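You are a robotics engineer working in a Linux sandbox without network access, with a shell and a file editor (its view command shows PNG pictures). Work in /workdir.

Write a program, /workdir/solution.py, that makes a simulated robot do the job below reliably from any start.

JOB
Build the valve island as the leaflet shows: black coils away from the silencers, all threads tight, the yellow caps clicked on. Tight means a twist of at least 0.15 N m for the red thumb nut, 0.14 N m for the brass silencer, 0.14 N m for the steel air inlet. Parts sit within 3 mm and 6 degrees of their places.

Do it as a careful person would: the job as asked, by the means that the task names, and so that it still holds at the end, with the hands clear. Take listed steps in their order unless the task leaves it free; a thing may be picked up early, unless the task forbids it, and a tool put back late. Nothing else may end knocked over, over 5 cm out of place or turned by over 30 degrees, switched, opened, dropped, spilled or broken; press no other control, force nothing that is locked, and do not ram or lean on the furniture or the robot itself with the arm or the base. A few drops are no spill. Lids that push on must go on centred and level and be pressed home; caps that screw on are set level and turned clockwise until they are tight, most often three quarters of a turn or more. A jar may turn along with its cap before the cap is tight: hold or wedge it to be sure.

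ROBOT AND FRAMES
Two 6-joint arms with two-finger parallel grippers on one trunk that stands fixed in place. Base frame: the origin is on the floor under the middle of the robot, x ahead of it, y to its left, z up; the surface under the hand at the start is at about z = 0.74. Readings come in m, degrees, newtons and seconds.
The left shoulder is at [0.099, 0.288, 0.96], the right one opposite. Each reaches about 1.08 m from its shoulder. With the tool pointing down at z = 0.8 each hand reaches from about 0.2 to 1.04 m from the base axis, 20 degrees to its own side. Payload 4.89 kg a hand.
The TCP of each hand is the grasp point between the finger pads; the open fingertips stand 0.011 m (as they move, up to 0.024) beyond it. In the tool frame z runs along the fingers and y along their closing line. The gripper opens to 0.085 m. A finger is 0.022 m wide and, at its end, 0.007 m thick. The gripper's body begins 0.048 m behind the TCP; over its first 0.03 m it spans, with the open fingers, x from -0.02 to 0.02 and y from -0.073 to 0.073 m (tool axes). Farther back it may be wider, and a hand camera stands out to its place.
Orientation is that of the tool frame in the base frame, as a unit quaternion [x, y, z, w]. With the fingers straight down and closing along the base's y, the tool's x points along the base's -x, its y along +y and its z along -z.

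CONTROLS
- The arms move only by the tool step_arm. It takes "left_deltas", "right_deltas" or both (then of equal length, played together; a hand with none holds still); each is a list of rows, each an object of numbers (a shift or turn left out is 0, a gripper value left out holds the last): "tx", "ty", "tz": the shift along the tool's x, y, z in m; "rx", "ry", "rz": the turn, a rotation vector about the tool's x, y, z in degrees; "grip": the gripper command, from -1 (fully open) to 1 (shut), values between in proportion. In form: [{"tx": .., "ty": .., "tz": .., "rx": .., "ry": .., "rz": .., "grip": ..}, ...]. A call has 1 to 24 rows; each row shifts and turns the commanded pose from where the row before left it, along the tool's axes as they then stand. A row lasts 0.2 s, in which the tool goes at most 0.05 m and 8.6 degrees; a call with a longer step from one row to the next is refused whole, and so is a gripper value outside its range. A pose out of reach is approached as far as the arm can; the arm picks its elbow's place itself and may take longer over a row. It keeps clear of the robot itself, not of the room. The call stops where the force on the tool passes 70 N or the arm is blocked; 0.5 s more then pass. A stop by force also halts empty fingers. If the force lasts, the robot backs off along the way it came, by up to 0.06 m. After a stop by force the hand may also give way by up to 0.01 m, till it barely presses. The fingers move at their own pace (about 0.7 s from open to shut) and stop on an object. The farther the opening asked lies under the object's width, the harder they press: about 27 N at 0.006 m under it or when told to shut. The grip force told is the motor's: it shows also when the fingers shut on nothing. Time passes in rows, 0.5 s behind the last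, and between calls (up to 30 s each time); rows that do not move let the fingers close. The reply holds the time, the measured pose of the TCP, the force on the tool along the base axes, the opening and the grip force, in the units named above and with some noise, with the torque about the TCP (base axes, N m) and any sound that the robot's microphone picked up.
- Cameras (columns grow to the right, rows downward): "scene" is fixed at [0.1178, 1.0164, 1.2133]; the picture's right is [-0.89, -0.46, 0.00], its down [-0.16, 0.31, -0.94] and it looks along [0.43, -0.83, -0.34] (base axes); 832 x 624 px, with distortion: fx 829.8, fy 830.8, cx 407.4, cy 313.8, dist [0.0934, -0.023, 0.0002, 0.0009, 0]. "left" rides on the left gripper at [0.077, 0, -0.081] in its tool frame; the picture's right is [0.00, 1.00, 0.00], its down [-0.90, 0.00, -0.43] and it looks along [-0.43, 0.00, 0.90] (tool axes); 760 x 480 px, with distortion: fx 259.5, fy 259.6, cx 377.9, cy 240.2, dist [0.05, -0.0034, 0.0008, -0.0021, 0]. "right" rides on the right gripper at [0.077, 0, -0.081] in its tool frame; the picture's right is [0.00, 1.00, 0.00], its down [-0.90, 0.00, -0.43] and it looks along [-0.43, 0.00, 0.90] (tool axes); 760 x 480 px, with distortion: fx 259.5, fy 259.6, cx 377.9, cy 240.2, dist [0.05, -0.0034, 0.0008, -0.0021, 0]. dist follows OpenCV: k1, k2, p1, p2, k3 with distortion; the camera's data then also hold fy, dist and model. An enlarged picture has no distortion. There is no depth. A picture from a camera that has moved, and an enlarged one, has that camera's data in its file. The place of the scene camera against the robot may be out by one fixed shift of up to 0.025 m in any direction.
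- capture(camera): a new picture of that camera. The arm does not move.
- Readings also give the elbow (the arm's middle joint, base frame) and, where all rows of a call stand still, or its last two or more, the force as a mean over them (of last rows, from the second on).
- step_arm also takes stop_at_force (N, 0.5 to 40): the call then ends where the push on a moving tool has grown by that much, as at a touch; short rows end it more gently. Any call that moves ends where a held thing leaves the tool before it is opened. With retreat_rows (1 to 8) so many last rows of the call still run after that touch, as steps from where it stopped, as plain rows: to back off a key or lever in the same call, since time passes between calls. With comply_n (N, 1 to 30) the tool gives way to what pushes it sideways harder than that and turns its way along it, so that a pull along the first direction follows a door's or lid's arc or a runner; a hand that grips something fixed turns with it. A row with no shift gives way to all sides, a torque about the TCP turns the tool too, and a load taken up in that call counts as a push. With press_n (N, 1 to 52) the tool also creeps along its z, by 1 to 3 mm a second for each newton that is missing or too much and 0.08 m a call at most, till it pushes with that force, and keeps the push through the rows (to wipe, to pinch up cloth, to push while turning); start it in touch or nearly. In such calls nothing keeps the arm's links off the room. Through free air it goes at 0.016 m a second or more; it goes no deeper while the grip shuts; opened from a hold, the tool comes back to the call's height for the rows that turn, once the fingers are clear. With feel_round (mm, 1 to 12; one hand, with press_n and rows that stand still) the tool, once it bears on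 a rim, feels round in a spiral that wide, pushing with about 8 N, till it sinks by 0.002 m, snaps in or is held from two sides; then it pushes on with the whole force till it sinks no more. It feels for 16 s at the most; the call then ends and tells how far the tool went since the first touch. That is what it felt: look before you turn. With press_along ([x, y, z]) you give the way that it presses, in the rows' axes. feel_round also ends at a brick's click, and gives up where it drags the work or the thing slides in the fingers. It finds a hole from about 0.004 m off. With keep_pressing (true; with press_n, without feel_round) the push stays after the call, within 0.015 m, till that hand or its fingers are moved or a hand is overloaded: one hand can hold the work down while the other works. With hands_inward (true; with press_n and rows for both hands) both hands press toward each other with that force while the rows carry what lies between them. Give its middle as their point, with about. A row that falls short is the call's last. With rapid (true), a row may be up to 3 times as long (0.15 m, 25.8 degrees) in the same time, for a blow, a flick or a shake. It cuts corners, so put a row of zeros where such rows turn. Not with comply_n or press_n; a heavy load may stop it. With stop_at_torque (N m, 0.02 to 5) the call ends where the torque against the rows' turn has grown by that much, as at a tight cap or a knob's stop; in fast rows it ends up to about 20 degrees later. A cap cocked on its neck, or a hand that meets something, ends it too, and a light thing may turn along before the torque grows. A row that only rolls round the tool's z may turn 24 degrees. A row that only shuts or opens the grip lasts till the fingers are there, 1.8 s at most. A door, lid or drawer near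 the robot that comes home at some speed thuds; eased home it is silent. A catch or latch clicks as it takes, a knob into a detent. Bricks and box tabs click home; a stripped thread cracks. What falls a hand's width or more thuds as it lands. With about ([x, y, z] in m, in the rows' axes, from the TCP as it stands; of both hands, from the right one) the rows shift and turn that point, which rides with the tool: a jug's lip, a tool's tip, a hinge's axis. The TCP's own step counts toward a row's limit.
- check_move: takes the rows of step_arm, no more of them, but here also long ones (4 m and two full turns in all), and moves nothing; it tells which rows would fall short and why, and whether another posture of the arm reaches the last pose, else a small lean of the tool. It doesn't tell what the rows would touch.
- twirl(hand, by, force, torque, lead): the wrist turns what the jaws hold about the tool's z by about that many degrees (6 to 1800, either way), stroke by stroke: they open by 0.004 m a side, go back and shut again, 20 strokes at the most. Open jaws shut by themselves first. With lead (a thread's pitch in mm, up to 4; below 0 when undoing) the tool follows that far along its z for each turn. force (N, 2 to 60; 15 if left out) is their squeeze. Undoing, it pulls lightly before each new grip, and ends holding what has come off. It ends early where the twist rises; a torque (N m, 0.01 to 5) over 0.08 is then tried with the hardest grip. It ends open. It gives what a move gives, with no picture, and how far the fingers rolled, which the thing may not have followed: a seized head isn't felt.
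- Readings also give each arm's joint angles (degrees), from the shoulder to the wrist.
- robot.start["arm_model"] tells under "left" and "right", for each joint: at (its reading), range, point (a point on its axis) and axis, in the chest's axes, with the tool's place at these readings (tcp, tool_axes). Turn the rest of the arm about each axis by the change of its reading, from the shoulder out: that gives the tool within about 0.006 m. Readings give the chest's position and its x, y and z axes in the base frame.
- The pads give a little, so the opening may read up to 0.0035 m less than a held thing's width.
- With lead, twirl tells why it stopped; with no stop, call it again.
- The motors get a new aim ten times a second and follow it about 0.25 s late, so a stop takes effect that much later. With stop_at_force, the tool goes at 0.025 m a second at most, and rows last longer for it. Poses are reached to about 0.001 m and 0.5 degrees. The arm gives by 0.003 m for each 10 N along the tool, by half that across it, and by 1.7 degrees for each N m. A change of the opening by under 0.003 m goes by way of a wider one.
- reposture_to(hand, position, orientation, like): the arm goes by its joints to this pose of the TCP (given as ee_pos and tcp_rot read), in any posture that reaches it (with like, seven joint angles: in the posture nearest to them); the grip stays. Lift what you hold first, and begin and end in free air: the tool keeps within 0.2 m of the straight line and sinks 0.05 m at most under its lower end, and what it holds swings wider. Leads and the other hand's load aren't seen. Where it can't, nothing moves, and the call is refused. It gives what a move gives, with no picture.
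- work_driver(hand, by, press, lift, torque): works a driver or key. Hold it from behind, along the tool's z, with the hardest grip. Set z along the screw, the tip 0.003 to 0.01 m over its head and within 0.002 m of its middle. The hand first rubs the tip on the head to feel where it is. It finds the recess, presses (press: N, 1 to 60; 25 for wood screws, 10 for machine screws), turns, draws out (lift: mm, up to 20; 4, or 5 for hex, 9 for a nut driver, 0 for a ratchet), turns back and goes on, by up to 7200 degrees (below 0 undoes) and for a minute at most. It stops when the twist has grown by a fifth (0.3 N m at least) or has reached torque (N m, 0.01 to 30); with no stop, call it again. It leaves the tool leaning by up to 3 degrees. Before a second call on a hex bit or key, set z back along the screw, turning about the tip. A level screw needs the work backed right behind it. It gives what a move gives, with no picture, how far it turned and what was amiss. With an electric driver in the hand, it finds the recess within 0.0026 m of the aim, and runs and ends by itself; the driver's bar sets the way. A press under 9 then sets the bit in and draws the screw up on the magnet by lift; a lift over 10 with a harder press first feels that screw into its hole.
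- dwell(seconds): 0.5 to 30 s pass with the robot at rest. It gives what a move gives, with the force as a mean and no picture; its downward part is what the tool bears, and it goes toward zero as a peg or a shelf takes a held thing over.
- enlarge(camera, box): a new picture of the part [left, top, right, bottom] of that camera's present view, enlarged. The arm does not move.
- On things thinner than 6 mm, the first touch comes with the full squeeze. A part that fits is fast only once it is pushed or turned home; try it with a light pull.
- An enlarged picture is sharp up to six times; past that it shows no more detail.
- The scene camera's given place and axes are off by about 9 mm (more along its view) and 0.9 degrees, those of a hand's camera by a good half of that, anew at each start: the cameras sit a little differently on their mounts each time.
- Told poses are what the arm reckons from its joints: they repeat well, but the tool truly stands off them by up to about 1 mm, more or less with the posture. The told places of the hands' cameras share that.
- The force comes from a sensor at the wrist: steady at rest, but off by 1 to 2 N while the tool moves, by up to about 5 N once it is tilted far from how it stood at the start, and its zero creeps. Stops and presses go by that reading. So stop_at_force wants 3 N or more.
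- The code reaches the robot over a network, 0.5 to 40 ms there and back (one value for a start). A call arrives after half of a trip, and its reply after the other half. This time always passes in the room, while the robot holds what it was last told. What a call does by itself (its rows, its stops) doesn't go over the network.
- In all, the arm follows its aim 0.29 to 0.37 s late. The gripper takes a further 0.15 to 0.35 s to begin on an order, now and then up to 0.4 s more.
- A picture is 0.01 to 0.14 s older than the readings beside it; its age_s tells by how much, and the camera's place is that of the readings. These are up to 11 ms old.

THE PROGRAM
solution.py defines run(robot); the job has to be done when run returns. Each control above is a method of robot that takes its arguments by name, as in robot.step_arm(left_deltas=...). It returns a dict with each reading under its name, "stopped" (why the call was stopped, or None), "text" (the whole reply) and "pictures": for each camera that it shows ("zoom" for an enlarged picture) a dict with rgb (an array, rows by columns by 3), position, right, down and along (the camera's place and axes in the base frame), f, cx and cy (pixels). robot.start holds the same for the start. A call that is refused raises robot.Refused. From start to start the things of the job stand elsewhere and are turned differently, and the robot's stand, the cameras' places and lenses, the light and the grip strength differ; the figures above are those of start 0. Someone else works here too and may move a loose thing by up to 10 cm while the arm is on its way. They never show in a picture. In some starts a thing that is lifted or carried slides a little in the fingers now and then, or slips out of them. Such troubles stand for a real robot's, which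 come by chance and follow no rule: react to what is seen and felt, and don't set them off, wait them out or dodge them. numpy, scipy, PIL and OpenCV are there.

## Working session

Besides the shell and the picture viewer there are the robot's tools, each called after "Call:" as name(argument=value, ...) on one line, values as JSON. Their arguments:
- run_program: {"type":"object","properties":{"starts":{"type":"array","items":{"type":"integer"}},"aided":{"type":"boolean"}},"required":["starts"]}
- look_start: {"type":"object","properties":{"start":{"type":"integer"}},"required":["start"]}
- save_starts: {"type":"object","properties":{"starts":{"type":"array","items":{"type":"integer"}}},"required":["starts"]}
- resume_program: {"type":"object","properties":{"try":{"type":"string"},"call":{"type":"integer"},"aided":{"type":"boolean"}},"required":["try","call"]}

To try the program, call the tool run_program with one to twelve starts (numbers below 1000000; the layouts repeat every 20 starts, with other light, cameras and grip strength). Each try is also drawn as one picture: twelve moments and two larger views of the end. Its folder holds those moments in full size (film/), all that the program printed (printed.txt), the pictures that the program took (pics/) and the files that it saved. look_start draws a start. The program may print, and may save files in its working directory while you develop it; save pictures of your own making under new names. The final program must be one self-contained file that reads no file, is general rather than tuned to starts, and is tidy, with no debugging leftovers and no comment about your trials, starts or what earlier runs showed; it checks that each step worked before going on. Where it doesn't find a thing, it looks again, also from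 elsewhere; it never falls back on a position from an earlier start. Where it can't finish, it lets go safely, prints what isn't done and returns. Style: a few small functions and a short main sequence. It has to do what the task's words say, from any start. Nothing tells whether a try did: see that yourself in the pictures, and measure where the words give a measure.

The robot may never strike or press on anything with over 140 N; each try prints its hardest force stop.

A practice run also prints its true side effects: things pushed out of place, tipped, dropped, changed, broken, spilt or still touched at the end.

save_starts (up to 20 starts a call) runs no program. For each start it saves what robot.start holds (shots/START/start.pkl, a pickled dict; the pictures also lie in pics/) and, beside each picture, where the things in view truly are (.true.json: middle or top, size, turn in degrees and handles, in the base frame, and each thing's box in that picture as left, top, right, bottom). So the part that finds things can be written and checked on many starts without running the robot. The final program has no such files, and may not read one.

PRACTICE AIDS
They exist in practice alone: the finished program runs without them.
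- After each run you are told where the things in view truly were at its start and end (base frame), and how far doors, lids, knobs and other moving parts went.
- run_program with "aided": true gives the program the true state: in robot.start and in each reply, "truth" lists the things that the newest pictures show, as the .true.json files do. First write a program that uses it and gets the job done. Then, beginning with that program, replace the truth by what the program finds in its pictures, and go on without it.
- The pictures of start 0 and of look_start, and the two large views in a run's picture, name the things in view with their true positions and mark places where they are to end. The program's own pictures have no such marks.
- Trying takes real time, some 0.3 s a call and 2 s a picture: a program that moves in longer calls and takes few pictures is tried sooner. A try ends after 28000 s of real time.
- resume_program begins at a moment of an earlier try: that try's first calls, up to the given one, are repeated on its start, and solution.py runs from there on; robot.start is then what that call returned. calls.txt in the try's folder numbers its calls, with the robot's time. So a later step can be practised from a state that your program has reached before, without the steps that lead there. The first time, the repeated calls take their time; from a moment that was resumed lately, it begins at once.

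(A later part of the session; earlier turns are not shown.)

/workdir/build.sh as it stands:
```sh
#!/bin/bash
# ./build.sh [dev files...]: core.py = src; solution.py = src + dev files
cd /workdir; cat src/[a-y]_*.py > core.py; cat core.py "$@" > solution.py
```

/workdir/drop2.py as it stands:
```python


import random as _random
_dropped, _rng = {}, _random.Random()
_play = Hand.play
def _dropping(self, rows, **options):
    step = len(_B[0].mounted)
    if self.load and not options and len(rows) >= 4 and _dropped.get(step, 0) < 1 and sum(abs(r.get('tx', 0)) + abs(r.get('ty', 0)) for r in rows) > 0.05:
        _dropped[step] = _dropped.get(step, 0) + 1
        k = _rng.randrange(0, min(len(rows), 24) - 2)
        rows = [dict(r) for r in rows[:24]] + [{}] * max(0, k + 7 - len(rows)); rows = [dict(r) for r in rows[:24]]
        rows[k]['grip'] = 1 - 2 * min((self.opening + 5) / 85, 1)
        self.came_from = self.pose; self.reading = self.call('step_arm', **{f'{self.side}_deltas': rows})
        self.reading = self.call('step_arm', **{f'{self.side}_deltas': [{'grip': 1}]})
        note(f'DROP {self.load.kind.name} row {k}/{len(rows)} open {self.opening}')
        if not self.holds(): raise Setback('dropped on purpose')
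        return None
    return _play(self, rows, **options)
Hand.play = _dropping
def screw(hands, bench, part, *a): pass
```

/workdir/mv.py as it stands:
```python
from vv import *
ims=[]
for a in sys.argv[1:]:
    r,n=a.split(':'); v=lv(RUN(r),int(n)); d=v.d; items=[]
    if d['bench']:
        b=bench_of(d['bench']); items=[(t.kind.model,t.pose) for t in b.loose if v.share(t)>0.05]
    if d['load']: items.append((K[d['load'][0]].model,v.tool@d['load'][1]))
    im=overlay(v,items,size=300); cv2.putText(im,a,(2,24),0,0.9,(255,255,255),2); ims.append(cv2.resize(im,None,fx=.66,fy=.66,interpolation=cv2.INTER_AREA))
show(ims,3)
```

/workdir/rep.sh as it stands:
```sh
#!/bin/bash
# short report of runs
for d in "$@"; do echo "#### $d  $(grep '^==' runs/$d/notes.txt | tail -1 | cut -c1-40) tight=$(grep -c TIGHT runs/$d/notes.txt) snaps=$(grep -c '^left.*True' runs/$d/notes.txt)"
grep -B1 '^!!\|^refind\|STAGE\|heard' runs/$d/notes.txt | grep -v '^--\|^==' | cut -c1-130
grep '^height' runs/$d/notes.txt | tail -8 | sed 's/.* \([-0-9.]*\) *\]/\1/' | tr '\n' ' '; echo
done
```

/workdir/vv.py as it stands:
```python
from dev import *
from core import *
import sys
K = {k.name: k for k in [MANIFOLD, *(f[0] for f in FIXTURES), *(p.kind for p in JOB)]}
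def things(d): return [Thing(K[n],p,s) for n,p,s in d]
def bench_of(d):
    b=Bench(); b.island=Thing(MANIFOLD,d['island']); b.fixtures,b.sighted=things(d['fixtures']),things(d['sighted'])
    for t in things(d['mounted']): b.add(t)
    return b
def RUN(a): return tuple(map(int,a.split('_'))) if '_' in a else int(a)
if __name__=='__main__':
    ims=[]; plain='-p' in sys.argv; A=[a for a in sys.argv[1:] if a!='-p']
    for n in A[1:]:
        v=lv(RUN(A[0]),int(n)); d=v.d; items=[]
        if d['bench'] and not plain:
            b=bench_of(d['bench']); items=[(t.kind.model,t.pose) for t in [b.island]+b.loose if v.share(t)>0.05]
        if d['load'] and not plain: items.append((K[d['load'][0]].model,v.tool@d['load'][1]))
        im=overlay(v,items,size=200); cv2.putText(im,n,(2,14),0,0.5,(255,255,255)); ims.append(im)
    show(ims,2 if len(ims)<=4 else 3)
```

Call:
run_program(starts=[58,59,60,61,62,63,64,65,66,67,68,69])

```text
start 58: the program ran to its end; ended at 1592 s after 625 calls; force stops 0; side effects: none; picture: runs/032_start58/film.png
truly, at the start (base frame, m): valve manifold middle [0.684, -0.006, 0.785], turned 1.0 degrees; green gasket middle [0.665, 0.32, 0.759], turned -90.0 degrees; blue vacuum valve middle [0.801, 0.266, 0.767], turned -90.0 degrees; green gasket middle [0.665, 0.27, 0.759], turned -90.0 degrees; red blow-off valve middle [0.765, 0.36, 0.765], turned 149.0 degrees; green gasket middle [0.665, 0.22, 0.759], turned -90.0 degrees; grey blanking block middle [0.663, 0.385, 0.755], turned 7.0 degrees; green gasket middle [0.665, 0.17, 0.759], turned -90.0 degrees; blue vacuum valve middle [0.797, 0.138, 0.767], turned 21.0 degrees; green gasket middle [0.665, 0.12, 0.759], turned -90.0 degrees; red blow-off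 valve middle [0.51, 0.219, 0.759], turned 6.0 degrees; teal clamp bar middle [0.607, -0.537, 0.746], turned 20.0 degrees; yellow signal cap middle [0.812, -0.395, 0.76], turned -55.0 degrees; yellow signal cap middle [0.695, -0.388, 0.76], turned -141.0 degrees; yellow signal cap middle [0.641, -0.186, 0.752], turned 157.0 degrees; yellow signal cap middle [0.59, -0.397, 0.752], turned 5.0 degrees
truly, at the end (base frame, m): valve manifold middle [0.682, -0.004, 0.785], turned 0.0 degrees; green gasket middle [0.753, 0.022, 0.77], turned 0.0 degrees; blue vacuum valve middle [0.718, 0.022, 0.792], turned 0.0 degrees; green gasket middle [0.718, 0.022, 0.77], turned -180.0 degrees; red blow-off valve middle [0.753, 0.021, 0.792], turned 0.0 degrees; green gasket middle [0.681, 0.021, 0.77], turned 0.0 degrees; grey blanking block middle [0.681, 0.021, 0.788], turned 0.0 degrees; green gasket middle [0.645, 0.021, 0.77], turned 0.0 degrees; blue vacuum valve middle [0.61, 0.021, 0.792], turned 0.0 degrees; green gasket middle [0.609, 0.021, 0.77], turned 0.0 degrees; red blow-off valve middle [0.646, 0.021, 0.792], turned 0.0 degrees; teal clamp bar middle [0.682, 0.009, 0.809], turned 0.0 degrees; yellow signal cap middle [0.753, 0.045, 0.816], turned 31.0 degrees; yellow signal cap middle [0.646, 0.045, 0.816], turned -75.0 degrees; yellow signal cap middle [0.61, 0.045, 0.816], turned 179.0 degrees; yellow signal cap middle [0.718, 0.046, 0.816], turned 34.0 degrees

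start 59: the program ran to its end; ended at 1678 s after 661 calls; force stops 0; side effects: none; picture: runs/032_start59/film.png
truly, at the start (base frame, m): valve manifold middle [0.52, 0.082, 0.785], turned -59.0 degrees; green gasket middle [0.615, 0.47, 0.759], turned -90.0 degrees; blue vacuum valve middle [0.792, 0.129, 0.759], turned -67.0 degrees; green gasket middle [0.615, 0.42, 0.759], turned -90.0 degrees; red blow-off valve middle [0.719, 0.432, 0.767], turned 127.0 degrees; green gasket middle [0.615, 0.37, 0.759], turned -90.0 degrees; grey blanking block middle [0.758, 0.522, 0.755], turned -66.0 degrees; green gasket middle [0.615, 0.32, 0.759], turned -90.0 degrees; blue vacuum valve middle [0.757, 0.306, 0.767], turned 114.0 degrees; green gasket middle [0.615, 0.27, 0.759], turned -90.0 degrees; red blow-off valve middle [0.542, 0.389, 0.759], turned 0.0 degrees; teal clamp bar middle [0.633, -0.301, 0.754], turned 17.0 degrees; yellow signal cap middle [0.573, -0.21, 0.76], turned 13.0 degrees; yellow signal cap middle [0.772, 0.074, 0.752], turned -116.0 degrees; yellow signal cap middle [0.84, -0.237, 0.752], turned 12.0 degrees; yellow signal cap middle [0.768, 0.209, 0.752], turned -59.0 degrees
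truly, at the end (base frame, m): valve manifold middle [0.519, 0.081, 0.785], turned -59.0 degrees; green gasket middle [0.578, 0.033, 0.77], turned -59.0 degrees; blue vacuum valve middle [0.504, 0.156, 0.792], turned -59.0 degrees; green gasket middle [0.56, 0.064, 0.77], turned -59.0 degrees; red blow-off valve middle [0.578, 0.033, 0.792], turned -59.0 degrees; green gasket middle [0.505, 0.156, 0.77], turned -59.0 degrees; grey blanking block middle [0.542, 0.094, 0.788], turned -59.0 degrees; green gasket middle [0.541, 0.094, 0.77], turned -59.0 degrees; blue vacuum valve middle [0.56, 0.064, 0.792], turned -59.0 degrees; green gasket middle [0.523, 0.125, 0.77], turned -59.0 degrees; red blow-off valve middle [0.523, 0.126, 0.792], turned -59.0 degrees; teal clamp bar middle [0.532, 0.088, 0.809], turned 121.0 degrees; yellow signal cap middle [0.544, 0.138, 0.816], turned 85.0 degrees; yellow signal cap middle [0.525, 0.169, 0.816], turned -101.0 degrees; yellow signal cap middle [0.58, 0.076, 0.816], turned 46.0 degrees; yellow signal cap middle [0.599, 0.045, 0.816], turned -79.0 degrees
Setback: the air inlet has slid too far in the jaws.

start 60: the program ran to its end; ended at 1693 s after 678 calls; force stops 0; side effects: none; picture: runs/032_start60/film.png
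truly, at the start (base frame, m): valve manifold middle [0.517, 0.133, 0.785], turned 9.0 degrees; green gasket middle [0.565, 0.47, 0.759], turned -90.0 degrees; blue vacuum valve middle [0.779, 0.35, 0.759], turned -93.0 degrees; green gasket middle [0.565, 0.42, 0.759], turned -90.0 degrees; red blow-off valve middle [0.38, 0.314, 0.759], turned -37.0 degrees; green gasket middle [0.565, 0.37, 0.759], turned -90.0 degrees; grey blanking block middle [0.705, 0.532, 0.759], turned -15.0 degrees; green gasket middle [0.565, 0.32, 0.759], turned -90.0 degrees; blue vacuum valve middle [0.707, 0.329, 0.767], turned 178.0 degrees; green gasket middle [0.565, 0.27, 0.759], turned -90.0 degrees; red blow-off valve middle [0.432, -0.03, 0.759], turned -138.0 degrees; teal clamp bar middle [0.733, -0.318, 0.752], turned -13.0 degrees; yellow signal cap middle [0.713, 0.16, 0.752], turned -55.0 degrees; yellow signal cap middle [0.802, -0.19, 0.752], turned 2.0 degrees; yellow signal cap middle [0.655, -0.139, 0.76], turned -145.0 degrees; yellow signal cap middle [0.693, -0.019, 0.752], turned -152.0 degrees
truly, at the end (base frame, m): valve manifold middle [0.516, 0.133, 0.785], turned 8.0 degrees; green gasket middle [0.512, 0.159, 0.77], turned -172.0 degrees; blue vacuum valve middle [0.548, 0.164, 0.792], turned 8.0 degrees; green gasket middle [0.548, 0.164, 0.77], turned -171.0 degrees; red blow-off valve middle [0.583, 0.169, 0.792], turned 8.0 degrees; green gasket middle [0.584, 0.169, 0.77], turned 8.0 degrees; grey blanking block middle [0.512, 0.158, 0.788], turned 8.0 degrees; green gasket middle [0.476, 0.153, 0.77], turned -172.0 degrees; blue vacuum valve middle [0.441, 0.148, 0.792], turned 9.0 degrees; green gasket middle [0.441, 0.148, 0.77], turned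 9.0 degrees; red blow-off valve middle [0.477, 0.153, 0.792], turned 9.0 degrees; teal clamp bar middle [0.515, 0.147, 0.809], turned 8.0 degrees; yellow signal cap middle [0.437, 0.171, 0.816], turned -30.0 degrees; yellow signal cap middle [0.58, 0.193, 0.816], turned 29.0 degrees; yellow signal cap middle [0.545, 0.188, 0.816], turned -134.0 degrees; yellow signal cap middle [0.473, 0.177, 0.816], turned -131.0 degrees

start 61: the program ran to its end; ended at 1666 s after 637 calls; force stops 0; side effects: none; picture: runs/032_start61/film.png
truly, at the start (base frame, m): valve manifold middle [0.599, 0.14, 0.785], turned -90.0 degrees; green gasket middle [0.615, 0.52, 0.759], turned -90.0 degrees; blue vacuum valve middle [0.847, 0.531, 0.759], turned 3.0 degrees; green gasket middle [0.615, 0.47, 0.759], turned -90.0 degrees; red blow-off valve middle [0.762, 0.233, 0.759], turned -164.0 degrees; green gasket middle [0.615, 0.42, 0.759], turned -90.0 degrees; grey blanking block middle [0.671, 0.622, 0.755], turned 111.0 degrees; green gasket middle [0.615, 0.37, 0.759], turned -90.0 degrees; blue vacuum valve middle [0.577, 0.622, 0.759], turned -20.0 degrees; green gasket middle [0.615, 0.32, 0.759], turned -90.0 degrees; red blow-off valve middle [0.769, 0.438, 0.767], turned -144.0 degrees; teal clamp bar middle [0.848, -0.245, 0.746], turned 90.0 degrees; yellow signal cap middle [0.656, -0.363, 0.752], turned -25.0 degrees; yellow signal cap middle [0.562, -0.093, 0.76], turned -120.0 degrees; yellow signal cap middle [0.702, 0.067, 0.752], turned -149.0 degrees; yellow signal cap middle [0.672, -0.154, 0.76], turned -115.0 degrees
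truly, at the end (base frame, m): valve manifold middle [0.597, 0.14, 0.785], turned -90.0 degrees; green gasket middle [0.623, 0.067, 0.77], turned -91.0 degrees; blue vacuum valve middle [0.624, 0.212, 0.792], turned -90.0 degrees; green gasket middle [0.624, 0.104, 0.77], turned -90.0 degrees; red blow-off valve middle [0.623, 0.175, 0.792], turned -90.0 degrees; green gasket middle [0.624, 0.139, 0.77], turned -91.0 degrees; grey blanking block middle [0.624, 0.14, 0.788], turned -90.0 degrees; green gasket middle [0.624, 0.212, 0.77], turned -91.0 degrees; blue vacuum valve middle [0.624, 0.103, 0.792], turned -91.0 degrees; green gasket middle [0.624, 0.175, 0.77], turned -91.0 degrees; red blow-off valve middle [0.623, 0.067, 0.792], turned -90.0 degrees; teal clamp bar middle [0.612, 0.14, 0.809], turned 90.0 degrees; yellow signal cap middle [0.647, 0.067, 0.816], turned 22.0 degrees; yellow signal cap middle [0.647, 0.175, 0.816], turned -93.0 degrees; yellow signal cap middle [0.648, 0.212, 0.816], turned -114.0 degrees; yellow signal cap middle [0.648, 0.103, 0.816], turned -68.0 degrees

start 62: the program ran to its end; ended at 1891 s after 767 calls; force stops 0; side effects: none; picture: runs/032_start62/film.png
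truly, at the start (base frame, m): valve manifold middle [0.602, 0.09, 0.785], turned 152.0 degrees; green gasket middle [0.665, 0.47, 0.759], turned -90.0 degrees; blue vacuum valve middle [0.529, 0.302, 0.759], turned 148.0 degrees; green gasket middle [0.665, 0.42, 0.759], turned -90.0 degrees; red blow-off valve middle [0.807, 0.557, 0.759], turned -157.0 degrees; green gasket middle [0.665, 0.37, 0.759], turned -90.0 degrees; grey blanking block middle [0.889, 0.423, 0.755], turned -70.0 degrees; green gasket middle [0.665, 0.32, 0.759], turned -90.0 degrees; blue vacuum valve middle [0.85, 0.49, 0.765], turned -85.0 degrees; green gasket middle [0.665, 0.27, 0.759], turned -90.0 degrees; red blow-off valve middle [0.808, 0.212, 0.764], turned -8.0 degrees; teal clamp bar middle [0.628, -0.293, 0.754], turned -139.0 degrees; yellow signal cap middle [0.725, -0.058, 0.752], turned -148.0 degrees; yellow signal cap middle [0.869, -0.117, 0.76], turned -129.0 degrees; yellow signal cap middle [0.563, -0.144, 0.752], turned -126.0 degrees; yellow signal cap middle [0.778, 0.118, 0.752], turned -49.0 degrees
truly, at the end (base frame, m): valve manifold middle [0.599, 0.09, 0.785], turned 152.0 degrees; green gasket middle [0.555, 0.083, 0.77], turned -28.0 degrees; blue vacuum valve middle [0.65, 0.033, 0.792], turned 152.0 degrees; green gasket middle [0.523, 0.101, 0.77], turned 152.0 degrees; red blow-off valve middle [0.618, 0.05, 0.792], turned 152.0 degrees; green gasket middle [0.587, 0.066, 0.77], turned -28.0 degrees; grey blanking block middle [0.587, 0.067, 0.788], turned -28.0 degrees; green gasket middle [0.618, 0.05, 0.77], turned -28.0 degrees; blue vacuum valve middle [0.555, 0.083, 0.792], turned 152.0 degrees; green gasket middle [0.65, 0.033, 0.77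], turned 152.0 degrees; red blow-off valve middle [0.523, 0.1, 0.792], turned 152.0 degrees; teal clamp bar middle [0.593, 0.078, 0.809], turned 152.0 degrees; yellow signal cap middle [0.512, 0.079, 0.816], turned -151.0 degrees; yellow signal cap middle [0.544, 0.062, 0.816], turned -112.0 degrees; yellow signal cap middle [0.607, 0.029, 0.816], turned -128.0 degrees; yellow signal cap middle [0.639, 0.012, 0.816], turned -48.0 degrees
Setback: the jaws missed the silencer.
Setback: the gasket slipped out of the left hand.
Setback: the red valve has slid too far in the jaws.
Setback: the thumb nut does not go on.

start 63: the program ran to its end; ended at 1689 s after 660 calls; force stops 0; side effects: none; picture: runs/032_start63/film.png
truly, at the start (base frame, m): valve manifold middle [0.786, 0.072, 0.785], turned 170.0 degrees; green gasket middle [0.715, 0.42, 0.759], turned -90.0 degrees; blue vacuum valve middle [0.526, 0.233, 0.759], turned 5.0 degrees; green gasket middle [0.715, 0.37, 0.759], turned -90.0 degrees; red blow-off valve middle [0.897, 0.277, 0.759], turned 1.0 degrees; green gasket middle [0.715, 0.32, 0.759], turned -90.0 degrees; grey blanking block middle [0.8, 0.491, 0.755], turned 79.0 degrees; green gasket middle [0.715, 0.27, 0.759], turned -90.0 degrees; blue vacuum valve middle [0.71, 0.482, 0.759], turned 98.0 degrees; green gasket middle [0.715, 0.22, 0.759], turned -90.0 degrees; red blow-off valve middle [0.829, 0.379, 0.767], turned -137.0 degrees; teal clamp bar middle [0.798, -0.429, 0.751], turned -56.0 degrees; yellow signal cap middle [0.915, -0.178, 0.76], turned 7.0 degrees; yellow signal cap middle [0.573, 0.059, 0.752], turned -173.0 degrees; yellow signal cap middle [0.644, -0.259, 0.752], turned 6.0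 degrees; yellow signal cap middle [0.863, -0.21, 0.76], turned -8.0 degrees
truly, at the end (base frame, m): valve manifold middle [0.785, 0.073, 0.785], turned 171.0 degrees; green gasket middle [0.746, 0.054, 0.77], turned 171.0 degrees; blue vacuum valve middle [0.851, 0.036, 0.792], turned 171.0 degrees; green gasket middle [0.851, 0.036, 0.77], turned 171.0 degrees; red blow-off valve middle [0.71, 0.059, 0.792], turned 171.0 degrees; green gasket middle [0.709, 0.059, 0.77], turned 171.0 degrees; grey blanking block middle [0.781, 0.048, 0.788], turned -9.0 degrees; green gasket middle [0.78, 0.048, 0.77], turned 170.0 degrees; blue vacuum valve middle [0.745, 0.054, 0.792], turned 171.0 degrees; green gasket middle [0.816, 0.042, 0.77], turned 171.0 degrees; red blow-off valve middle [0.817, 0.042, 0.792], turned 171.0 degrees; teal clamp bar middle [0.782, 0.06, 0.809], turned -10.0 degrees; yellow signal cap middle [0.741, 0.03, 0.816], turned 17.0 degrees; yellow signal cap middle [0.848, 0.012, 0.816], turned -169.0 degrees; yellow signal cap middle [0.813, 0.018, 0.816], turned 22.0 degrees; yellow signal cap middle [0.706, 0.035, 0.816], turned 2.0 degrees

start 64: the program ran to its end; ended at 1755 s after 689 calls; force stops 0; side effects: none; picture: runs/032_start64/film.png
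truly, at the start (base frame, m): valve manifold middle [0.613, -0.015, 0.785], turned -61.0 degrees; green gasket middle [0.665, 0.37, 0.759], turned -90.0 degrees; blue vacuum valve middle [0.59, 0.467, 0.759], turned 17.0 degrees; green gasket middle [0.665, 0.32, 0.759], turned -90.0 degrees; red blow-off valve middle [0.575, 0.268, 0.75], turned 10.0 degrees; green gasket middle [0.665, 0.27, 0.759], turned -90.0 degrees; grey blanking block middle [0.897, 0.394, 0.755], turned 45.0 degrees; green gasket middle [0.665, 0.22, 0.759], turned -90.0 degrees; blue vacuum valve middle [0.9, 0.26, 0.759], turned -10.0 degrees; green gasket middle [0.665, 0.17, 0.759], turned -90.0 degrees; red blow-off valve middle [0.843, 0.019, 0.759], turned 69.0 degrees; teal clamp bar middle [0.819, -0.364, 0.754], turned -18.0 degrees; yellow signal cap middle [0.874, -0.067, 0.752], turned 101.0 degrees; yellow signal cap middle [0.59, -0.349, 0.749], turned -89.0 degrees; yellow signal cap middle [0.806, -0.438, 0.752], turned 128.0 degrees; yellow signal cap middle [0.81, -0.05, 0.752], turned -110.0 degrees
truly, at the end (base frame, m): valve manifold middle [0.612, -0.016, 0.785], turned -61.0 degrees; green gasket middle [0.601, 0.06, 0.77], turned -61.0 degrees; blue vacuum valve middle [0.652, -0.035, 0.792], turned -62.0 degrees; green gasket middle [0.67, -0.067, 0.77], turned -61.0 degrees; red blow-off valve middle [0.67, -0.067, 0.792], turned -61.0 degrees; green gasket middle [0.618, 0.028, 0.77], turned -61.0 degrees; grey blanking block middle [0.635, -0.003, 0.788], turned -61.0 degrees; green gasket middle [0.652, -0.035, 0.77], turned -61.0 degrees; blue vacuum valve middle [0.6, 0.06, 0.792], turned -61.0 degrees; green gasket middle [0.635, -0.004, 0.77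], turned -61.0 degrees; red blow-off valve middle [0.618, 0.028, 0.792], turned -61.0 degrees; teal clamp bar middle [0.625, -0.009, 0.809], turned -61.0 degrees; yellow signal cap middle [0.639, 0.04, 0.816], turned 76.0 degrees; yellow signal cap middle [0.691, -0.055, 0.816], turned 95.0 degrees; yellow signal cap middle [0.673, -0.024, 0.816], turned -152.0 degrees; yellow signal cap middle [0.621, 0.071, 0.816], turned -95.0 degrees

start 65: the program ran to its end; ended at 1966 s after 783 calls; force stops 0; side effects: none; picture: runs/032_start65/film.png
truly, at the start (base frame, m): valve manifold middle [0.62, 0.04, 0.785], turned 81.0 degrees; green gasket middle [0.665, 0.42, 0.759], turned -90.0 degrees; blue vacuum valve middle [0.506, 0.382, 0.759], turned -4.0 degrees; green gasket middle [0.665, 0.37, 0.759], turned -90.0 degrees; red blow-off valve middle [0.845, 0.316, 0.765], turned 77.0 degrees; green gasket middle [0.665, 0.32, 0.759], turned -90.0 degrees; grey blanking block middle [0.56, 0.401, 0.755], turned -179.0 degrees; green gasket middle [0.665, 0.27, 0.759], turned -90.0 degrees; blue vacuum valve middle [0.811, 0.161, 0.75], turned -60.0 degrees; green gasket middle [0.665, 0.22, 0.759], turned -90.0 degrees; red blow-off valve middle [0.848, 0.478, 0.759], turned -144.0 degrees; teal clamp bar middle [0.595, -0.245, 0.753], turned 3.0 degrees; yellow signal cap middle [0.632, -0.298, 0.76], turned -74.0 degrees; yellow signal cap middle [0.808, 0.106, 0.752], turned 99.0 degrees; yellow signal cap middle [0.613, -0.132, 0.76], turned -61.0 degrees; yellow signal cap middle [0.87, -0.037, 0.752], turned 74.0 degrees
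truly, at the end (base frame, m): valve manifold middle [0.62, 0.039, 0.785], turned 81.0 degrees; green gasket middle [0.605, 0.115, 0.77], turned -100.0 degrees; blue vacuum valve middle [0.582, -0.027, 0.792], turned 81.0 degrees; green gasket middle [0.6, 0.079, 0.77], turned -99.0 degrees; red blow-off valve middle [0.606, 0.115, 0.792], turned 80.0 degrees; green gasket middle [0.583, -0.028, 0.77], turned 81.0 degrees; grey blanking block middle [0.594, 0.044, 0.788], turned 81.0 degrees; green gasket middle [0.593, 0.044, 0.77], turned -99.0 degrees; blue vacuum valve middle [0.6, 0.079, 0.792], turned 81.0 degrees; green gasket middle [0.589, 0.009, 0.77], turned -99.0 degrees; red blow-off valve middle [0.588, 0.008, 0.792], turned 81.0 degrees; teal clamp bar middle [0.606, 0.042, 0.809], turned 81.0 degrees; yellow signal cap middle [0.559, -0.023, 0.816], turned -53.0 degrees; yellow signal cap middle [0.577, 0.083, 0.816], turned 103.0 degrees; yellow signal cap middle [0.564, 0.012, 0.816], turned 1.0 degrees; yellow signal cap middle [0.582, 0.119, 0.816], turned 90.0 degrees
Setback: the red valve slipped out of the left hand.
Setback: the jaws missed the red valve.
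Setback: the red valve slipped out of the left hand.

start 66: the program ran to its end; ended at 1714 s after 691 calls; force stops 0; side effects: none; picture: runs/032_start66/film.png
truly, at the start (base frame, m): valve manifold middle [0.73, -0.059, 0.785], turned -93.0 degrees; green gasket middle [0.715, 0.32, 0.759], turned -90.0 degrees; blue vacuum valve middle [0.947, 0.195, 0.759], turned 4.0 degrees; green gasket middle [0.715, 0.27, 0.759], turned -90.0 degrees; red blow-off valve middle [0.613, 0.374, 0.759], turned 2.0 degrees; green gasket middle [0.715, 0.22, 0.759], turned -90.0 degrees; grey blanking block middle [0.789, 0.443, 0.755], turned -140.0 degrees; green gasket middle [0.715, 0.17, 0.759], turned -90.0 degrees; blue vacuum valve middle [0.895, 0.274, 0.765], turned -113.0 degrees; green gasket middle [0.715, 0.12, 0.759], turned -90.0 degrees; red blow-off valve middle [0.855, 0.081, 0.765], turned 155.0 degrees; teal clamp bar middle [0.79, -0.432, 0.754], turned 0.0 degrees; yellow signal cap middle [0.677, -0.383, 0.76], turned -86.0 degrees; yellow signal cap middle [0.743, -0.485, 0.752], turned 72.0 degrees; yellow signal cap middle [0.643, -0.315, 0.752], turned -124.0 degrees; yellow signal cap middle [0.661, -0.213, 0.752], turned 0.0 degrees
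truly, at the end (base frame, m): valve manifold middle [0.729, -0.058, 0.785], turned -94.0 degrees; green gasket middle [0.755, -0.06, 0.77], turned -94.0 degrees; blue vacuum valve middle [0.752, -0.096, 0.792], turned -94.0 degrees; green gasket middle [0.752, -0.096, 0.77], turned -93.0 degrees; red blow-off valve middle [0.757, -0.025, 0.792], turned -94.0 degrees; green gasket middle [0.757, -0.024, 0.77], turned -94.0 degrees; grey blanking block middle [0.755, -0.06, 0.788], turned 87.0 degrees; green gasket middle [0.759, 0.012, 0.77], turned -93.0 degrees; blue vacuum valve middle [0.759, 0.012, 0.792], turned -93.0 degrees; green gasket middle [0.75, -0.132, 0.77], turned 87.0 degrees; red blow-off valve middle [0.751, -0.132, 0.792], turned -94.0 degrees; teal clamp bar middle [0.742, -0.059, 0.809], turned 86.0 degrees; yellow signal cap middle [0.783, 0.01, 0.816], turned -58.0 degrees; yellow signal cap middle [0.781, -0.026, 0.816], turned -175.0 degrees; yellow signal cap middle [0.776, -0.098, 0.816], turned -111.0 degrees; yellow signal cap middle [0.775, -0.133, 0.816], turned 35.0 degrees
Setback: the red valve slipped out of the left hand.
Setback: the jaws missed the signal cap.

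start 67: the program ran to its end; ended at 1700 s after 658 calls; force stops 0; side effects: none; picture: runs/032_start67/film.png
truly, at the start (base frame, m): valve manifold middle [0.603, 0.024, 0.785], turned -88.0 degrees; green gasket middle [0.565, 0.42, 0.759], turned -90.0 degrees; blue vacuum valve middle [0.769, 0.474, 0.759], turned -19.0 degrees; green gasket middle [0.565, 0.37, 0.759], turned -90.0 degrees; red blow-off valve middle [0.37, 0.229, 0.759], turned 87.0 degrees; green gasket middle [0.565, 0.32, 0.759], turned -90.0 degrees; grey blanking block middle [0.713, 0.255, 0.763], turned -60.0 degrees; green gasket middle [0.565, 0.27, 0.759], turned -90.0 degrees; blue vacuum valve middle [0.756, 0.379, 0.759], turned 162.0 degrees; green gasket middle [0.565, 0.22, 0.759], turned -90.0 degrees; red blow-off valve middle [0.732, -0.076, 0.759], turned 51.0 degrees; teal clamp bar middle [0.64, -0.332, 0.754], turned 0.0 degrees; yellow signal cap middle [0.479, 0.099, 0.752], turned 96.0 degrees; yellow signal cap middle [0.703, -0.383, 0.752], turned 138.0 degrees; yellow signal cap middle [0.611, -0.389, 0.752], turned 68.0 degrees; yellow signal cap middle [0.55, -0.441, 0.752], turned 28.0 degrees
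truly, at the end (base frame, m): valve manifold middle [0.601, 0.024, 0.785], turned -88.0 degrees; green gasket middle [0.63, -0.047, 0.77], turned -87.0 degrees; blue vacuum valve middle [0.629, -0.011, 0.792], turned -87.0 degrees; green gasket middle [0.624, 0.097, 0.77], turned -87.0 degrees; red blow-off valve middle [0.625, 0.061, 0.792], turned -87.0 degrees; green gasket middle [0.629, -0.011, 0.77], turned -87.0 degrees; grey blanking block middle [0.627, 0.025, 0.788], turned -88.0 degrees; green gasket middle [0.627, 0.025, 0.77], turned -88.0 degrees; blue vacuum valve middle [0.625, 0.097, 0.792], turned -87.0 degrees; green gasket middle [0.626, 0.06, 0.77], turned -88.0 degrees; red blow-off valve middle [0.631, -0.047, 0.792], turned -87.0 degrees; teal clamp bar middle [0.616, 0.024, 0.809], turned 92.0 degrees; yellow signal cap middle [0.649, 0.098, 0.816], turned 96.0 degrees; yellow signal cap middle [0.654, -0.046, 0.816], turned -95.0 degrees; yellow signal cap middle [0.649, 0.062, 0.816], turned 121.0 degrees; yellow signal cap middle [0.653, -0.01, 0.816], turned 60.0 degrees

start 68: the program ran to its end; ended at 1646 s after 644 calls; force stops 0; side effects: none; picture: runs/032_start68/film.png
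truly, at the start (base frame, m): valve manifold middle [0.689, -0.019, 0.785], turned -85.0 degrees; green gasket middle [0.665, 0.37, 0.759], turned -90.0 degrees; blue vacuum valve middle [0.684, 0.482, 0.759], turned 116.0 degrees; green gasket middle [0.665, 0.32, 0.759], turned -90.0 degrees; red blow-off valve middle [0.881, 0.161, 0.759], turned -177.0 degrees; green gasket middle [0.665, 0.27, 0.759], turned -90.0 degrees; grey blanking block middle [0.893, 0.351, 0.755], turned -57.0 degrees; green gasket middle [0.665, 0.22, 0.759], turned -90.0 degrees; blue vacuum valve middle [0.884, 0.425, 0.759], turned 107.0 degrees; green gasket middle [0.665, 0.17, 0.759], turned -90.0 degrees; red blow-off valve middle [0.749, 0.333, 0.767], turned -47.0 degrees; teal clamp bar middle [0.707, -0.415, 0.752], turned -12.0 degrees; yellow signal cap middle [0.669, -0.252, 0.76], turned 157.0 degrees; yellow signal cap middle [0.84, -0.051, 0.752], turned -5.0 degrees; yellow signal cap middle [0.553, -0.255, 0.752], turned -93.0 degrees; yellow signal cap middle [0.591, -0.263, 0.752], turned 94.0 degrees
truly, at the end (base frame, m): valve manifold middle [0.687, -0.019, 0.785], turned -85.0 degrees; green gasket middle [0.719, -0.089, 0.77], turned -85.0 degrees; blue vacuum valve middle [0.716, -0.052, 0.792], turned -85.0 degrees; green gasket middle [0.716, -0.053, 0.77], turned -85.0 degrees; red blow-off valve middle [0.71, 0.019, 0.792], turned -85.0 degrees; green gasket middle [0.713, -0.017, 0.77], turned -85.0 degrees; grey blanking block middle [0.714, -0.017, 0.788], turned -86.0 degrees; green gasket middle [0.71, 0.019, 0.77], turned -85.0 degrees; blue vacuum valve middle [0.707, 0.055, 0.792], turned -85.0 degrees; green gasket middle [0.708, 0.055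, 0.77], turned -85.0 degrees; red blow-off valve middle [0.72, -0.089, 0.792], turned -85.0 degrees; teal clamp bar middle [0.701, -0.017, 0.809], turned 95.0 degrees; yellow signal cap middle [0.74, -0.05, 0.816], turned -134.0 degrees; yellow signal cap middle [0.731, 0.057, 0.816], turned 5.0 degrees; yellow signal cap middle [0.734, 0.021, 0.816], turned -41.0 degrees; yellow signal cap middle [0.744, -0.087, 0.816], turned 143.0 degrees

start 69: the program ran to its end; ended at 1729 s after 667 calls; force stops 0; side effects: none; picture: runs/032_start69/film.png
truly, at the start (base frame, m): valve manifold middle [0.599, 0.123, 0.785], turned -28.0 degrees; green gasket middle [0.615, 0.52, 0.759], turned -90.0 degrees; blue vacuum valve middle [0.484, 0.521, 0.759], turned 147.0 degrees; green gasket middle [0.615, 0.47, 0.759], turned -90.0 degrees; red blow-off valve middle [0.708, 0.555, 0.765], turned -60.0 degrees; green gasket middle [0.615, 0.42, 0.759], turned -90.0 degrees; grey blanking block middle [0.818, 0.576, 0.755], turned 27.0 degrees; green gasket middle [0.615, 0.37, 0.759], turned -90.0 degrees; blue vacuum valve middle [0.845, 0.437, 0.759], turned -166.0 degrees; green gasket middle [0.615, 0.32, 0.759], turned -90.0 degrees; red blow-off valve middle [0.739, 0.413, 0.767], turned -92.0 degrees; teal clamp bar middle [0.825, -0.238, 0.754], turned 145.0 degrees; yellow signal cap middle [0.812, 0.133, 0.752], turned 112.0 degrees; yellow signal cap middle [0.592, -0.177, 0.76], turned 75.0 degrees; yellow signal cap middle [0.715, -0.363, 0.752], turned 111.0 degrees; yellow signal cap middle [0.649, -0.165, 0.76], turned 108.0 degrees
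truly, at the end (base frame, m): valve manifold middle [0.597, 0.123, 0.785], turned -28.0 degrees; green gasket middle [0.674, 0.113, 0.77], turned -28.0 degrees; blue vacuum valve middle [0.641, 0.129, 0.792], turned -28.0 degrees; green gasket middle [0.641, 0.129, 0.77], turned -28.0 degrees; red blow-off valve middle [0.673, 0.113, 0.792], turned -28.0 degrees; green gasket middle [0.61, 0.146, 0.77], turned -28.0 degrees; grey blanking block middle [0.61, 0.147, 0.788], turned -28.0 degrees; green gasket middle [0.578, 0.163, 0.77], turned -28.0 degrees; blue vacuum valve middle [0.546, 0.18, 0.792], turned -28.0 degrees; green gasket middle [0.546, 0.181, 0.77], turned -28.0 degrees; red blow-off valve middle [0.578, 0.164, 0.792], turned -28.0 degrees; teal clamp bar middle [0.604, 0.136, 0.809], turned 152.0 degrees; yellow signal cap middle [0.684, 0.135, 0.816], turned 114.0 degrees; yellow signal cap middle [0.557, 0.201, 0.816], turned 109.0 degrees; yellow signal cap middle [0.652, 0.15, 0.816], turned 157.0 degrees; yellow signal cap middle [0.589, 0.185, 0.816], turned 109.0 degrees
Setback: the red valve slipped out of the left hand.
```

```bash
cd /workdir; ./rep.sh $(ls runs | grep ^032_) | grep -v '^refind' | cut -c1-140; grep -B18 'thumb nut does not go on' runs/032_start62/notes.txt | cut -c1-130
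```

```text
#### 032_start58  == cp601 t=1554 cpu=150 v128 step 19 sig tight=7 snaps=4
0.66 -0.24  0.76 -0.06 -0.49 0.52 0.71 
#### 032_start59  == cp635 t=1636 cpu=175 v132 step 19 sig tight=7 snaps=4
take right v34 [ 779.69 -222.52  762.2 ] t1 s0.81 w24/38 slant 0 
!! Setback: the air inlet has slid too far in the jaws.
0.55 -0.82 -0.09 -0.53 -0.69 -0.86 -0.99 -0.83 
#### 032_start60  == cp650 t=1651 cpu=144 v132 step 19 sig tight=7 snaps=4
take left v41 [ 463.94 -224.17  750.14] t100 s0.72 w24/32 slant 65 STAGE
0.14 -0.89 0.26 -0.37 -1.12 -0.74 -0.58 -0.79 
#### 032_start61  == cp609 t=1624 cpu=157 v127 step 19 sig tight=7 snaps=4
0.61 -0.42 0.22 -0.46 -0.23 -0.44 -0.95 -0.88 
#### 032_start62  == cp742 t=1853 cpu=174 v149 step 19 sig tight=7 snaps=4
take left v41 [842.61  87.5  754.93] t1 s0.81 w24/38 slant 0 
!! Setback: the jaws missed the silencer.
aim v58 load 0.90 [0.05 0.14 0.14] pitch 0.2 island 0.87 [-0.54 -0.35] -0.05
!! Setback: the gasket slipped out of the left hand.
take right v61 [620.65  51.52 778.05] t90 s0.72 w72/80 slant 55 STAGE
take left v83 [807.18 556.87 759.41] t1 s0.70 w72/80 slant 0 
!! Setback: the red valve has slid too far in the jaws.
left [0.81 0.2  2.17] False CAUGHT
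!! Setback: the thumb nut does not go on.
0.36 -0.32 0.32 -0.92 -0.07 -0.54 0.15 -0.17 
#### 032_start63  == cp636 t=1653 cpu=151 v129 step 19 sig tight=7 snaps=4
take left v84 [896.88 276.94 759.46] t1 s0.79 w72/84 slant 5 STAGE
1.18 0.26 0.52 -0.66  0.03 -0.79 -0.81 
#### 032_start64  == cp645 t=1681 cpu=148 v131 step 19 sig tight=7 snaps=4
take left v84 [575.45 268.1  750.01] t90 s0.75 w72/80 slant 55 STAGE
take right v102 [ 879.7  -273.66  749.32] t30 s0.90 w24/29 slant 45 STAGE
take right v132 [ 589.83 -348.56  748.08] t92 s0.80 w18/26 slant 55 STAGE
0.32 -0.77 0.29 -0.63 -0.48 -0.73 -0.6 -0.65 
#### 032_start65  == cp759 t=1928 cpu=321 v161 step 19 sig tight=7 snaps=4
take left v72 [848.37 477.76 759.59] t2 s0.68 w72/85 slant 0 
    319 step_arm 0 0.8799 heard: thud stopped in row 12 (left hand): the held thing left the tool; the commanded pose is now the m
!! Setback: the red valve slipped out of the left hand.
take left v75 [763.3  327.71 767.44] t1 s0.69 w72/85 slant 0 
!! Setback: the jaws missed the red valve.
take left v88 [811.74 161.99 748.87] t86 s0.73 w72/80 slant 45 STAGE
take left v94 [845.13 316.29 765.24] t9 s0.72 w72/85 slant 0 
!! Setback: the red valve slipped out of the left hand.
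take left v113 [693.96 284.33 764.04] t70 s0.83 w72/80 slant 55 STAGE
-1.08  0.02  -0.88 -0.93 -0.28 -0.08 
#### 032_start66  == cp661 t=1669 cpu=164 v137 step 19 sig tight=7 snaps=4
take left v74 [612.58 374.45 759.85] t1 s0.72 w72/85 slant 0 
!! Setback: the red valve slipped out of the left hand.
take right v135 [ 661.   -211.96  752.1 ] t0 s0.67 w18/32 slant 0 
!! Setback: the jaws missed the signal cap.
0.87 -0.68 0.21 0.74 -0.27 -0.34 -0.69 -0.88 
#### 032_start67  == cp634 t=1660 cpu=148 v129 step 19 sig tight=7 snaps=4
take right v100 [ 776.24 -217.65  750.6 ] t53 s0.85 w24/29 slant 45 STAGE
0.58 -0.97 0.55 -0.78 -0.22 -0.41 -0.91 -0.83 
#### 032_start68  == cp619 t=1608 cpu=147 v128 step 19 sig tight=7 snaps=4
0.64 -0.63 -0.28 0.15 -0.25  -0.39 -0.45 
#### 032_start69  == cp638 t=1683 cpu=171 v132 step 19 sig tight=7 snaps=4
take left v72 [739.06 413.   767.31] t0 s0.80 w72/85 slant 0 
!! Setback: the red valve slipped out of the left hand.
0.36 -0.57 0.15 0.09 -0.39 -0.52 -0.26 -0.12 
aim v100 load 0.72 [ 0.12  0.1  -0.45] pitch 0.3 island 0.79 [ 0.01 -0.36] 0.12
left [ 0.23 -0.23 -0.16] False 
confirm 0.64 0.73 [-0.46  0.34  0.  ]
== cp489 t=1132 cpu=149 v102 step 13 clamp bar
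take right v103 [ 627.78 -292.99  753.51] t3 s0.90 w14/28 slant 0 
aim v104 load 0.78 [-0.01 -0.08 -0.49] pitch -0.3 island 0.77 [-0.13 -0.05] -0.09
left [0.22 0.09 0.  ] False 
confirm 0.59 0.71 [ 0.42 -0.45  0.  ]
== cp513 t=1178 cpu=154 v106 step 14 thumb nut
take right v107 [ 734.84 -128.65  753.47] t1 s0.93 w24/38 slant 0 
aim v108 load 0.84 [-2.96 -0.02 -1.07] pitch 2.6 island 0.83 [0.29 0.04] -0.02
left [ 0.19  0.36 10.31] False CAUGHT
aim v109 load 0.83 [ 0.24 -0.01 -0.27] pitch 0.2 island 0.82 [-0.1  -0.15] 0.02
left [-0.13  0.44 10.89] False CAUGHT
aim v110 load 0.87 [ 0.27  0.   -0.28] pitch -0.6 island 0.82 [-0.17  0.15] -0.02
left [-0.16  0.02 10.86] False CAUGHT
aim v111 load 0.87 [ 0.41  0.01 -0.43] pitch -0.1 island 0.80 [ 0.14 -0.04] 0.04
left [0.81 0.2  2.17] False CAUGHT
!! Setback: the thumb nut does not go on.
```

```bash
cd /workdir && grep -A42 'picture v108' runs/032_start62/log.txt | cut -c1-175 | grep -v 'n=1 ' | head -34; grep -A12 'thumb nut does not go on' runs/032_start62/notes.txt | cut -c1-130; python mv.py 32_62:108 32_62:109 32_62:110 32_62:111 32_62:112 32_62:114
```

```text
529 picture v108
532 1206.8 r step_arm n=14 {'stop_at_force': 8} pos [691.4  28.2 851.6] F [-0.5, -0.2, 1.5] M [0.07, -0.14, 0.03] open 21.9 | stopped in row 9 (right hand): the force on the t
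534 1209.0 r step_arm n=3  pos [691.6  28.3 875.9] F [-0.3, -0.8, -0.1] M [0.13, -0.07, -0.01] open 21.9 | 
535 picture v109
538 1213.5 r step_arm n=14 {'stop_at_force': 8} pos [691.2  28.3 851.9] F [0.4, -1.2, 2.1] M [0.23, -0.02, 0.03] open 21.9 | stopped in row 9 (right hand): the force on the to
540 1215.7 r step_arm n=3  pos [691.7  28.  875.9] F [-0.5, -0.7, 0.3] M [0.12, -0.09, -0.01] open 21.9 | 
541 picture v110
544 1220.1 r step_arm n=14 {'stop_at_force': 8} pos [690.2  27.5 851.6] F [-0.4, -0.7, 2.5] M [0.12, -0.09, 0.02] open 21.9 | stopped in row 9 (right hand): the force on the t
546 1222.4 r step_arm n=3  pos [690.1  27.4 874.5] F [-0.7, -0.5, -0.3] M [0.09, -0.11, -0.02] open 21.9 | 
547 picture v111
549 1227.0 r step_arm n=14 {'stop_at_force': 8} pos [693.3  28.9 842.4] F [-0.4, -0.7, 1.5] M [0.14, -0.15, 0.01] open 21.9 | stopped in row 14 (right hand): the force on the 
551 1229.4 r step_arm n=4  pos [691.   28.3 914.7] F [-0.1, -0.3, -0.4] M [0.06, -0.03, 0.0] open 21.9 | 
552 1230.7 r step_arm n=3  pos [ 691.2   28.7 1020.1] F [-0.5, -1.0, 0.3] M [0.17, -0.09, -0.02] open 21.9 | 
553 1232.5 r step_arm n=6  pos [ 572.   93. 1060.] F [-0.5, -0.6, 1.0] M [0.12, -0.12, -0.01] open 21.9 | 
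554 picture v112
555 1237.4 r step_arm n=4  pos [ 458.8   -0.9 1060.1] F [0.3, -0.8, 1.1] M [0.12, 0.05, 0.0] open 21.9 | 
556 1239.7 r step_arm n=8  pos [458.5  -1.9 796. ] F [-0.1, -0.8, 0.7] M [0.14, -0.04, 0.02] open 21.9 | 
557 1243.9 r step_arm n=17 {'stop_at_force': 4} pos [459.5  -0.9 764.2] F [-0.8, -0.6, 1.2] M [0.11, -0.14, 0.02] open 21.9 | stopped in row 17 (right hand): the force on the 
559 1246.7 r step_arm n=4  pos [459.3  -0.5 813.8] F [-0.4, -0.9, 0.0] M [0.15, -0.06, -0.01] open 36.0 | 
562 1250.7 r step_arm n=2  pos [494.4 -60.5 841.5] F [-0.6, -0.4, -0.4] M [0.08, -0.09, 0.02] open 84.8 | 
563 1252.0 r step_arm n=3  pos [495.5 -61.  840.1] F [-0.4, -0.2, 0.5] M [0.04, -0.06, 0.0] open 84.8 | 
564 picture v113
565 1253.5 r step_arm n=4  pos [459.8   0.5 840.9] F [-0.2, -1.1, 1.1] M [0.18, -0.04, -0.01] open 84.8 | 
566 picture v114
568 1256.7 r step_arm n=2  pos [459.1  -1.3 841. ] F [0.2, -0.8, 1.3] M [0.15, -0.01, 0.03] open 38.1 | 
569 1258.0 r step_arm n=3  pos [459.3  -1.3 806.3] F [-0.9, -0.3, 1.5] M [0.08, -0.13, -0.01] open 38.1 | 
570 1261.7 r step_arm n=15 {'stop_at_force': 6} pos [458.3  -1.7 767.1] F [-0.4, -0.6, 1.1] M [0.11, -0.06, 0.03] open 38.1 | 
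!! Setback: the thumb nut does not go on.
refind 0.62 [-1.39 -1.3   0.  ] -0.69
== cp559 t=1247 cpu=160 v113 step 14 thumb nut
take right v114 [458.92  -1.43 745.84] t1 s0.92 w24/38 slant 0 
aim v115 load 0.91 [-0.12  0.03 -0.04] pitch 0.0 island 0.81 [ 0.42 -0.01] -0.02
left [0.27 0.04 5.44] False 
confirm 0.76 0.91 [ 0.01 -0.19  5.7 ]
== cp585 t=1280 cpu=162 v117 screw thumb nut -0.11
height 0.77 0.9 [ 0.03 -0.04  5.74]
    590 twirl 720 0.8464 : 720.0 strokes: 6
height 0.71 0.9 [ 0.03 -0.04  3.59]
    593 twirl 720 0.8446 : 720.0 strokes: 6
height 0.84 0.88 [ 0.02 -0.03  1.6 ]
```

View /workdir/view/t.png

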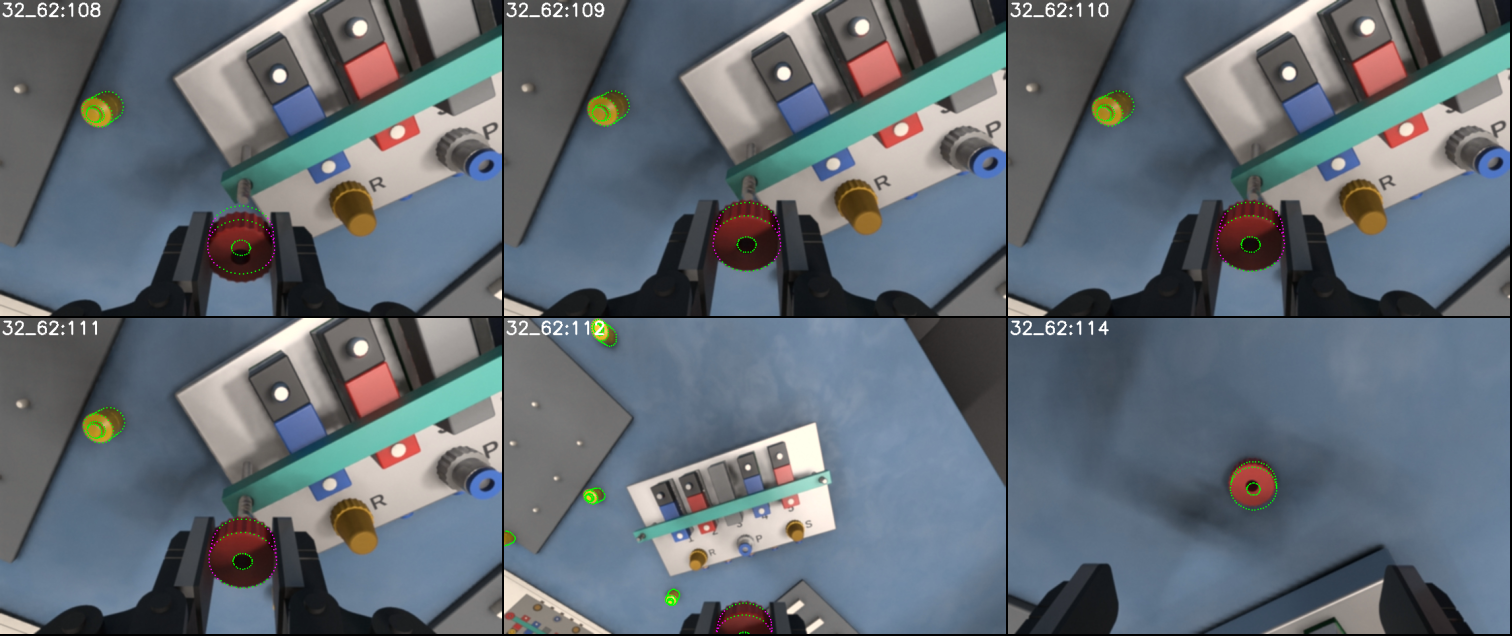

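```bash
cd /workdir && ./build.sh hook.py drop2.py && cp core.py core_032.py
```

```text
(no output)
```

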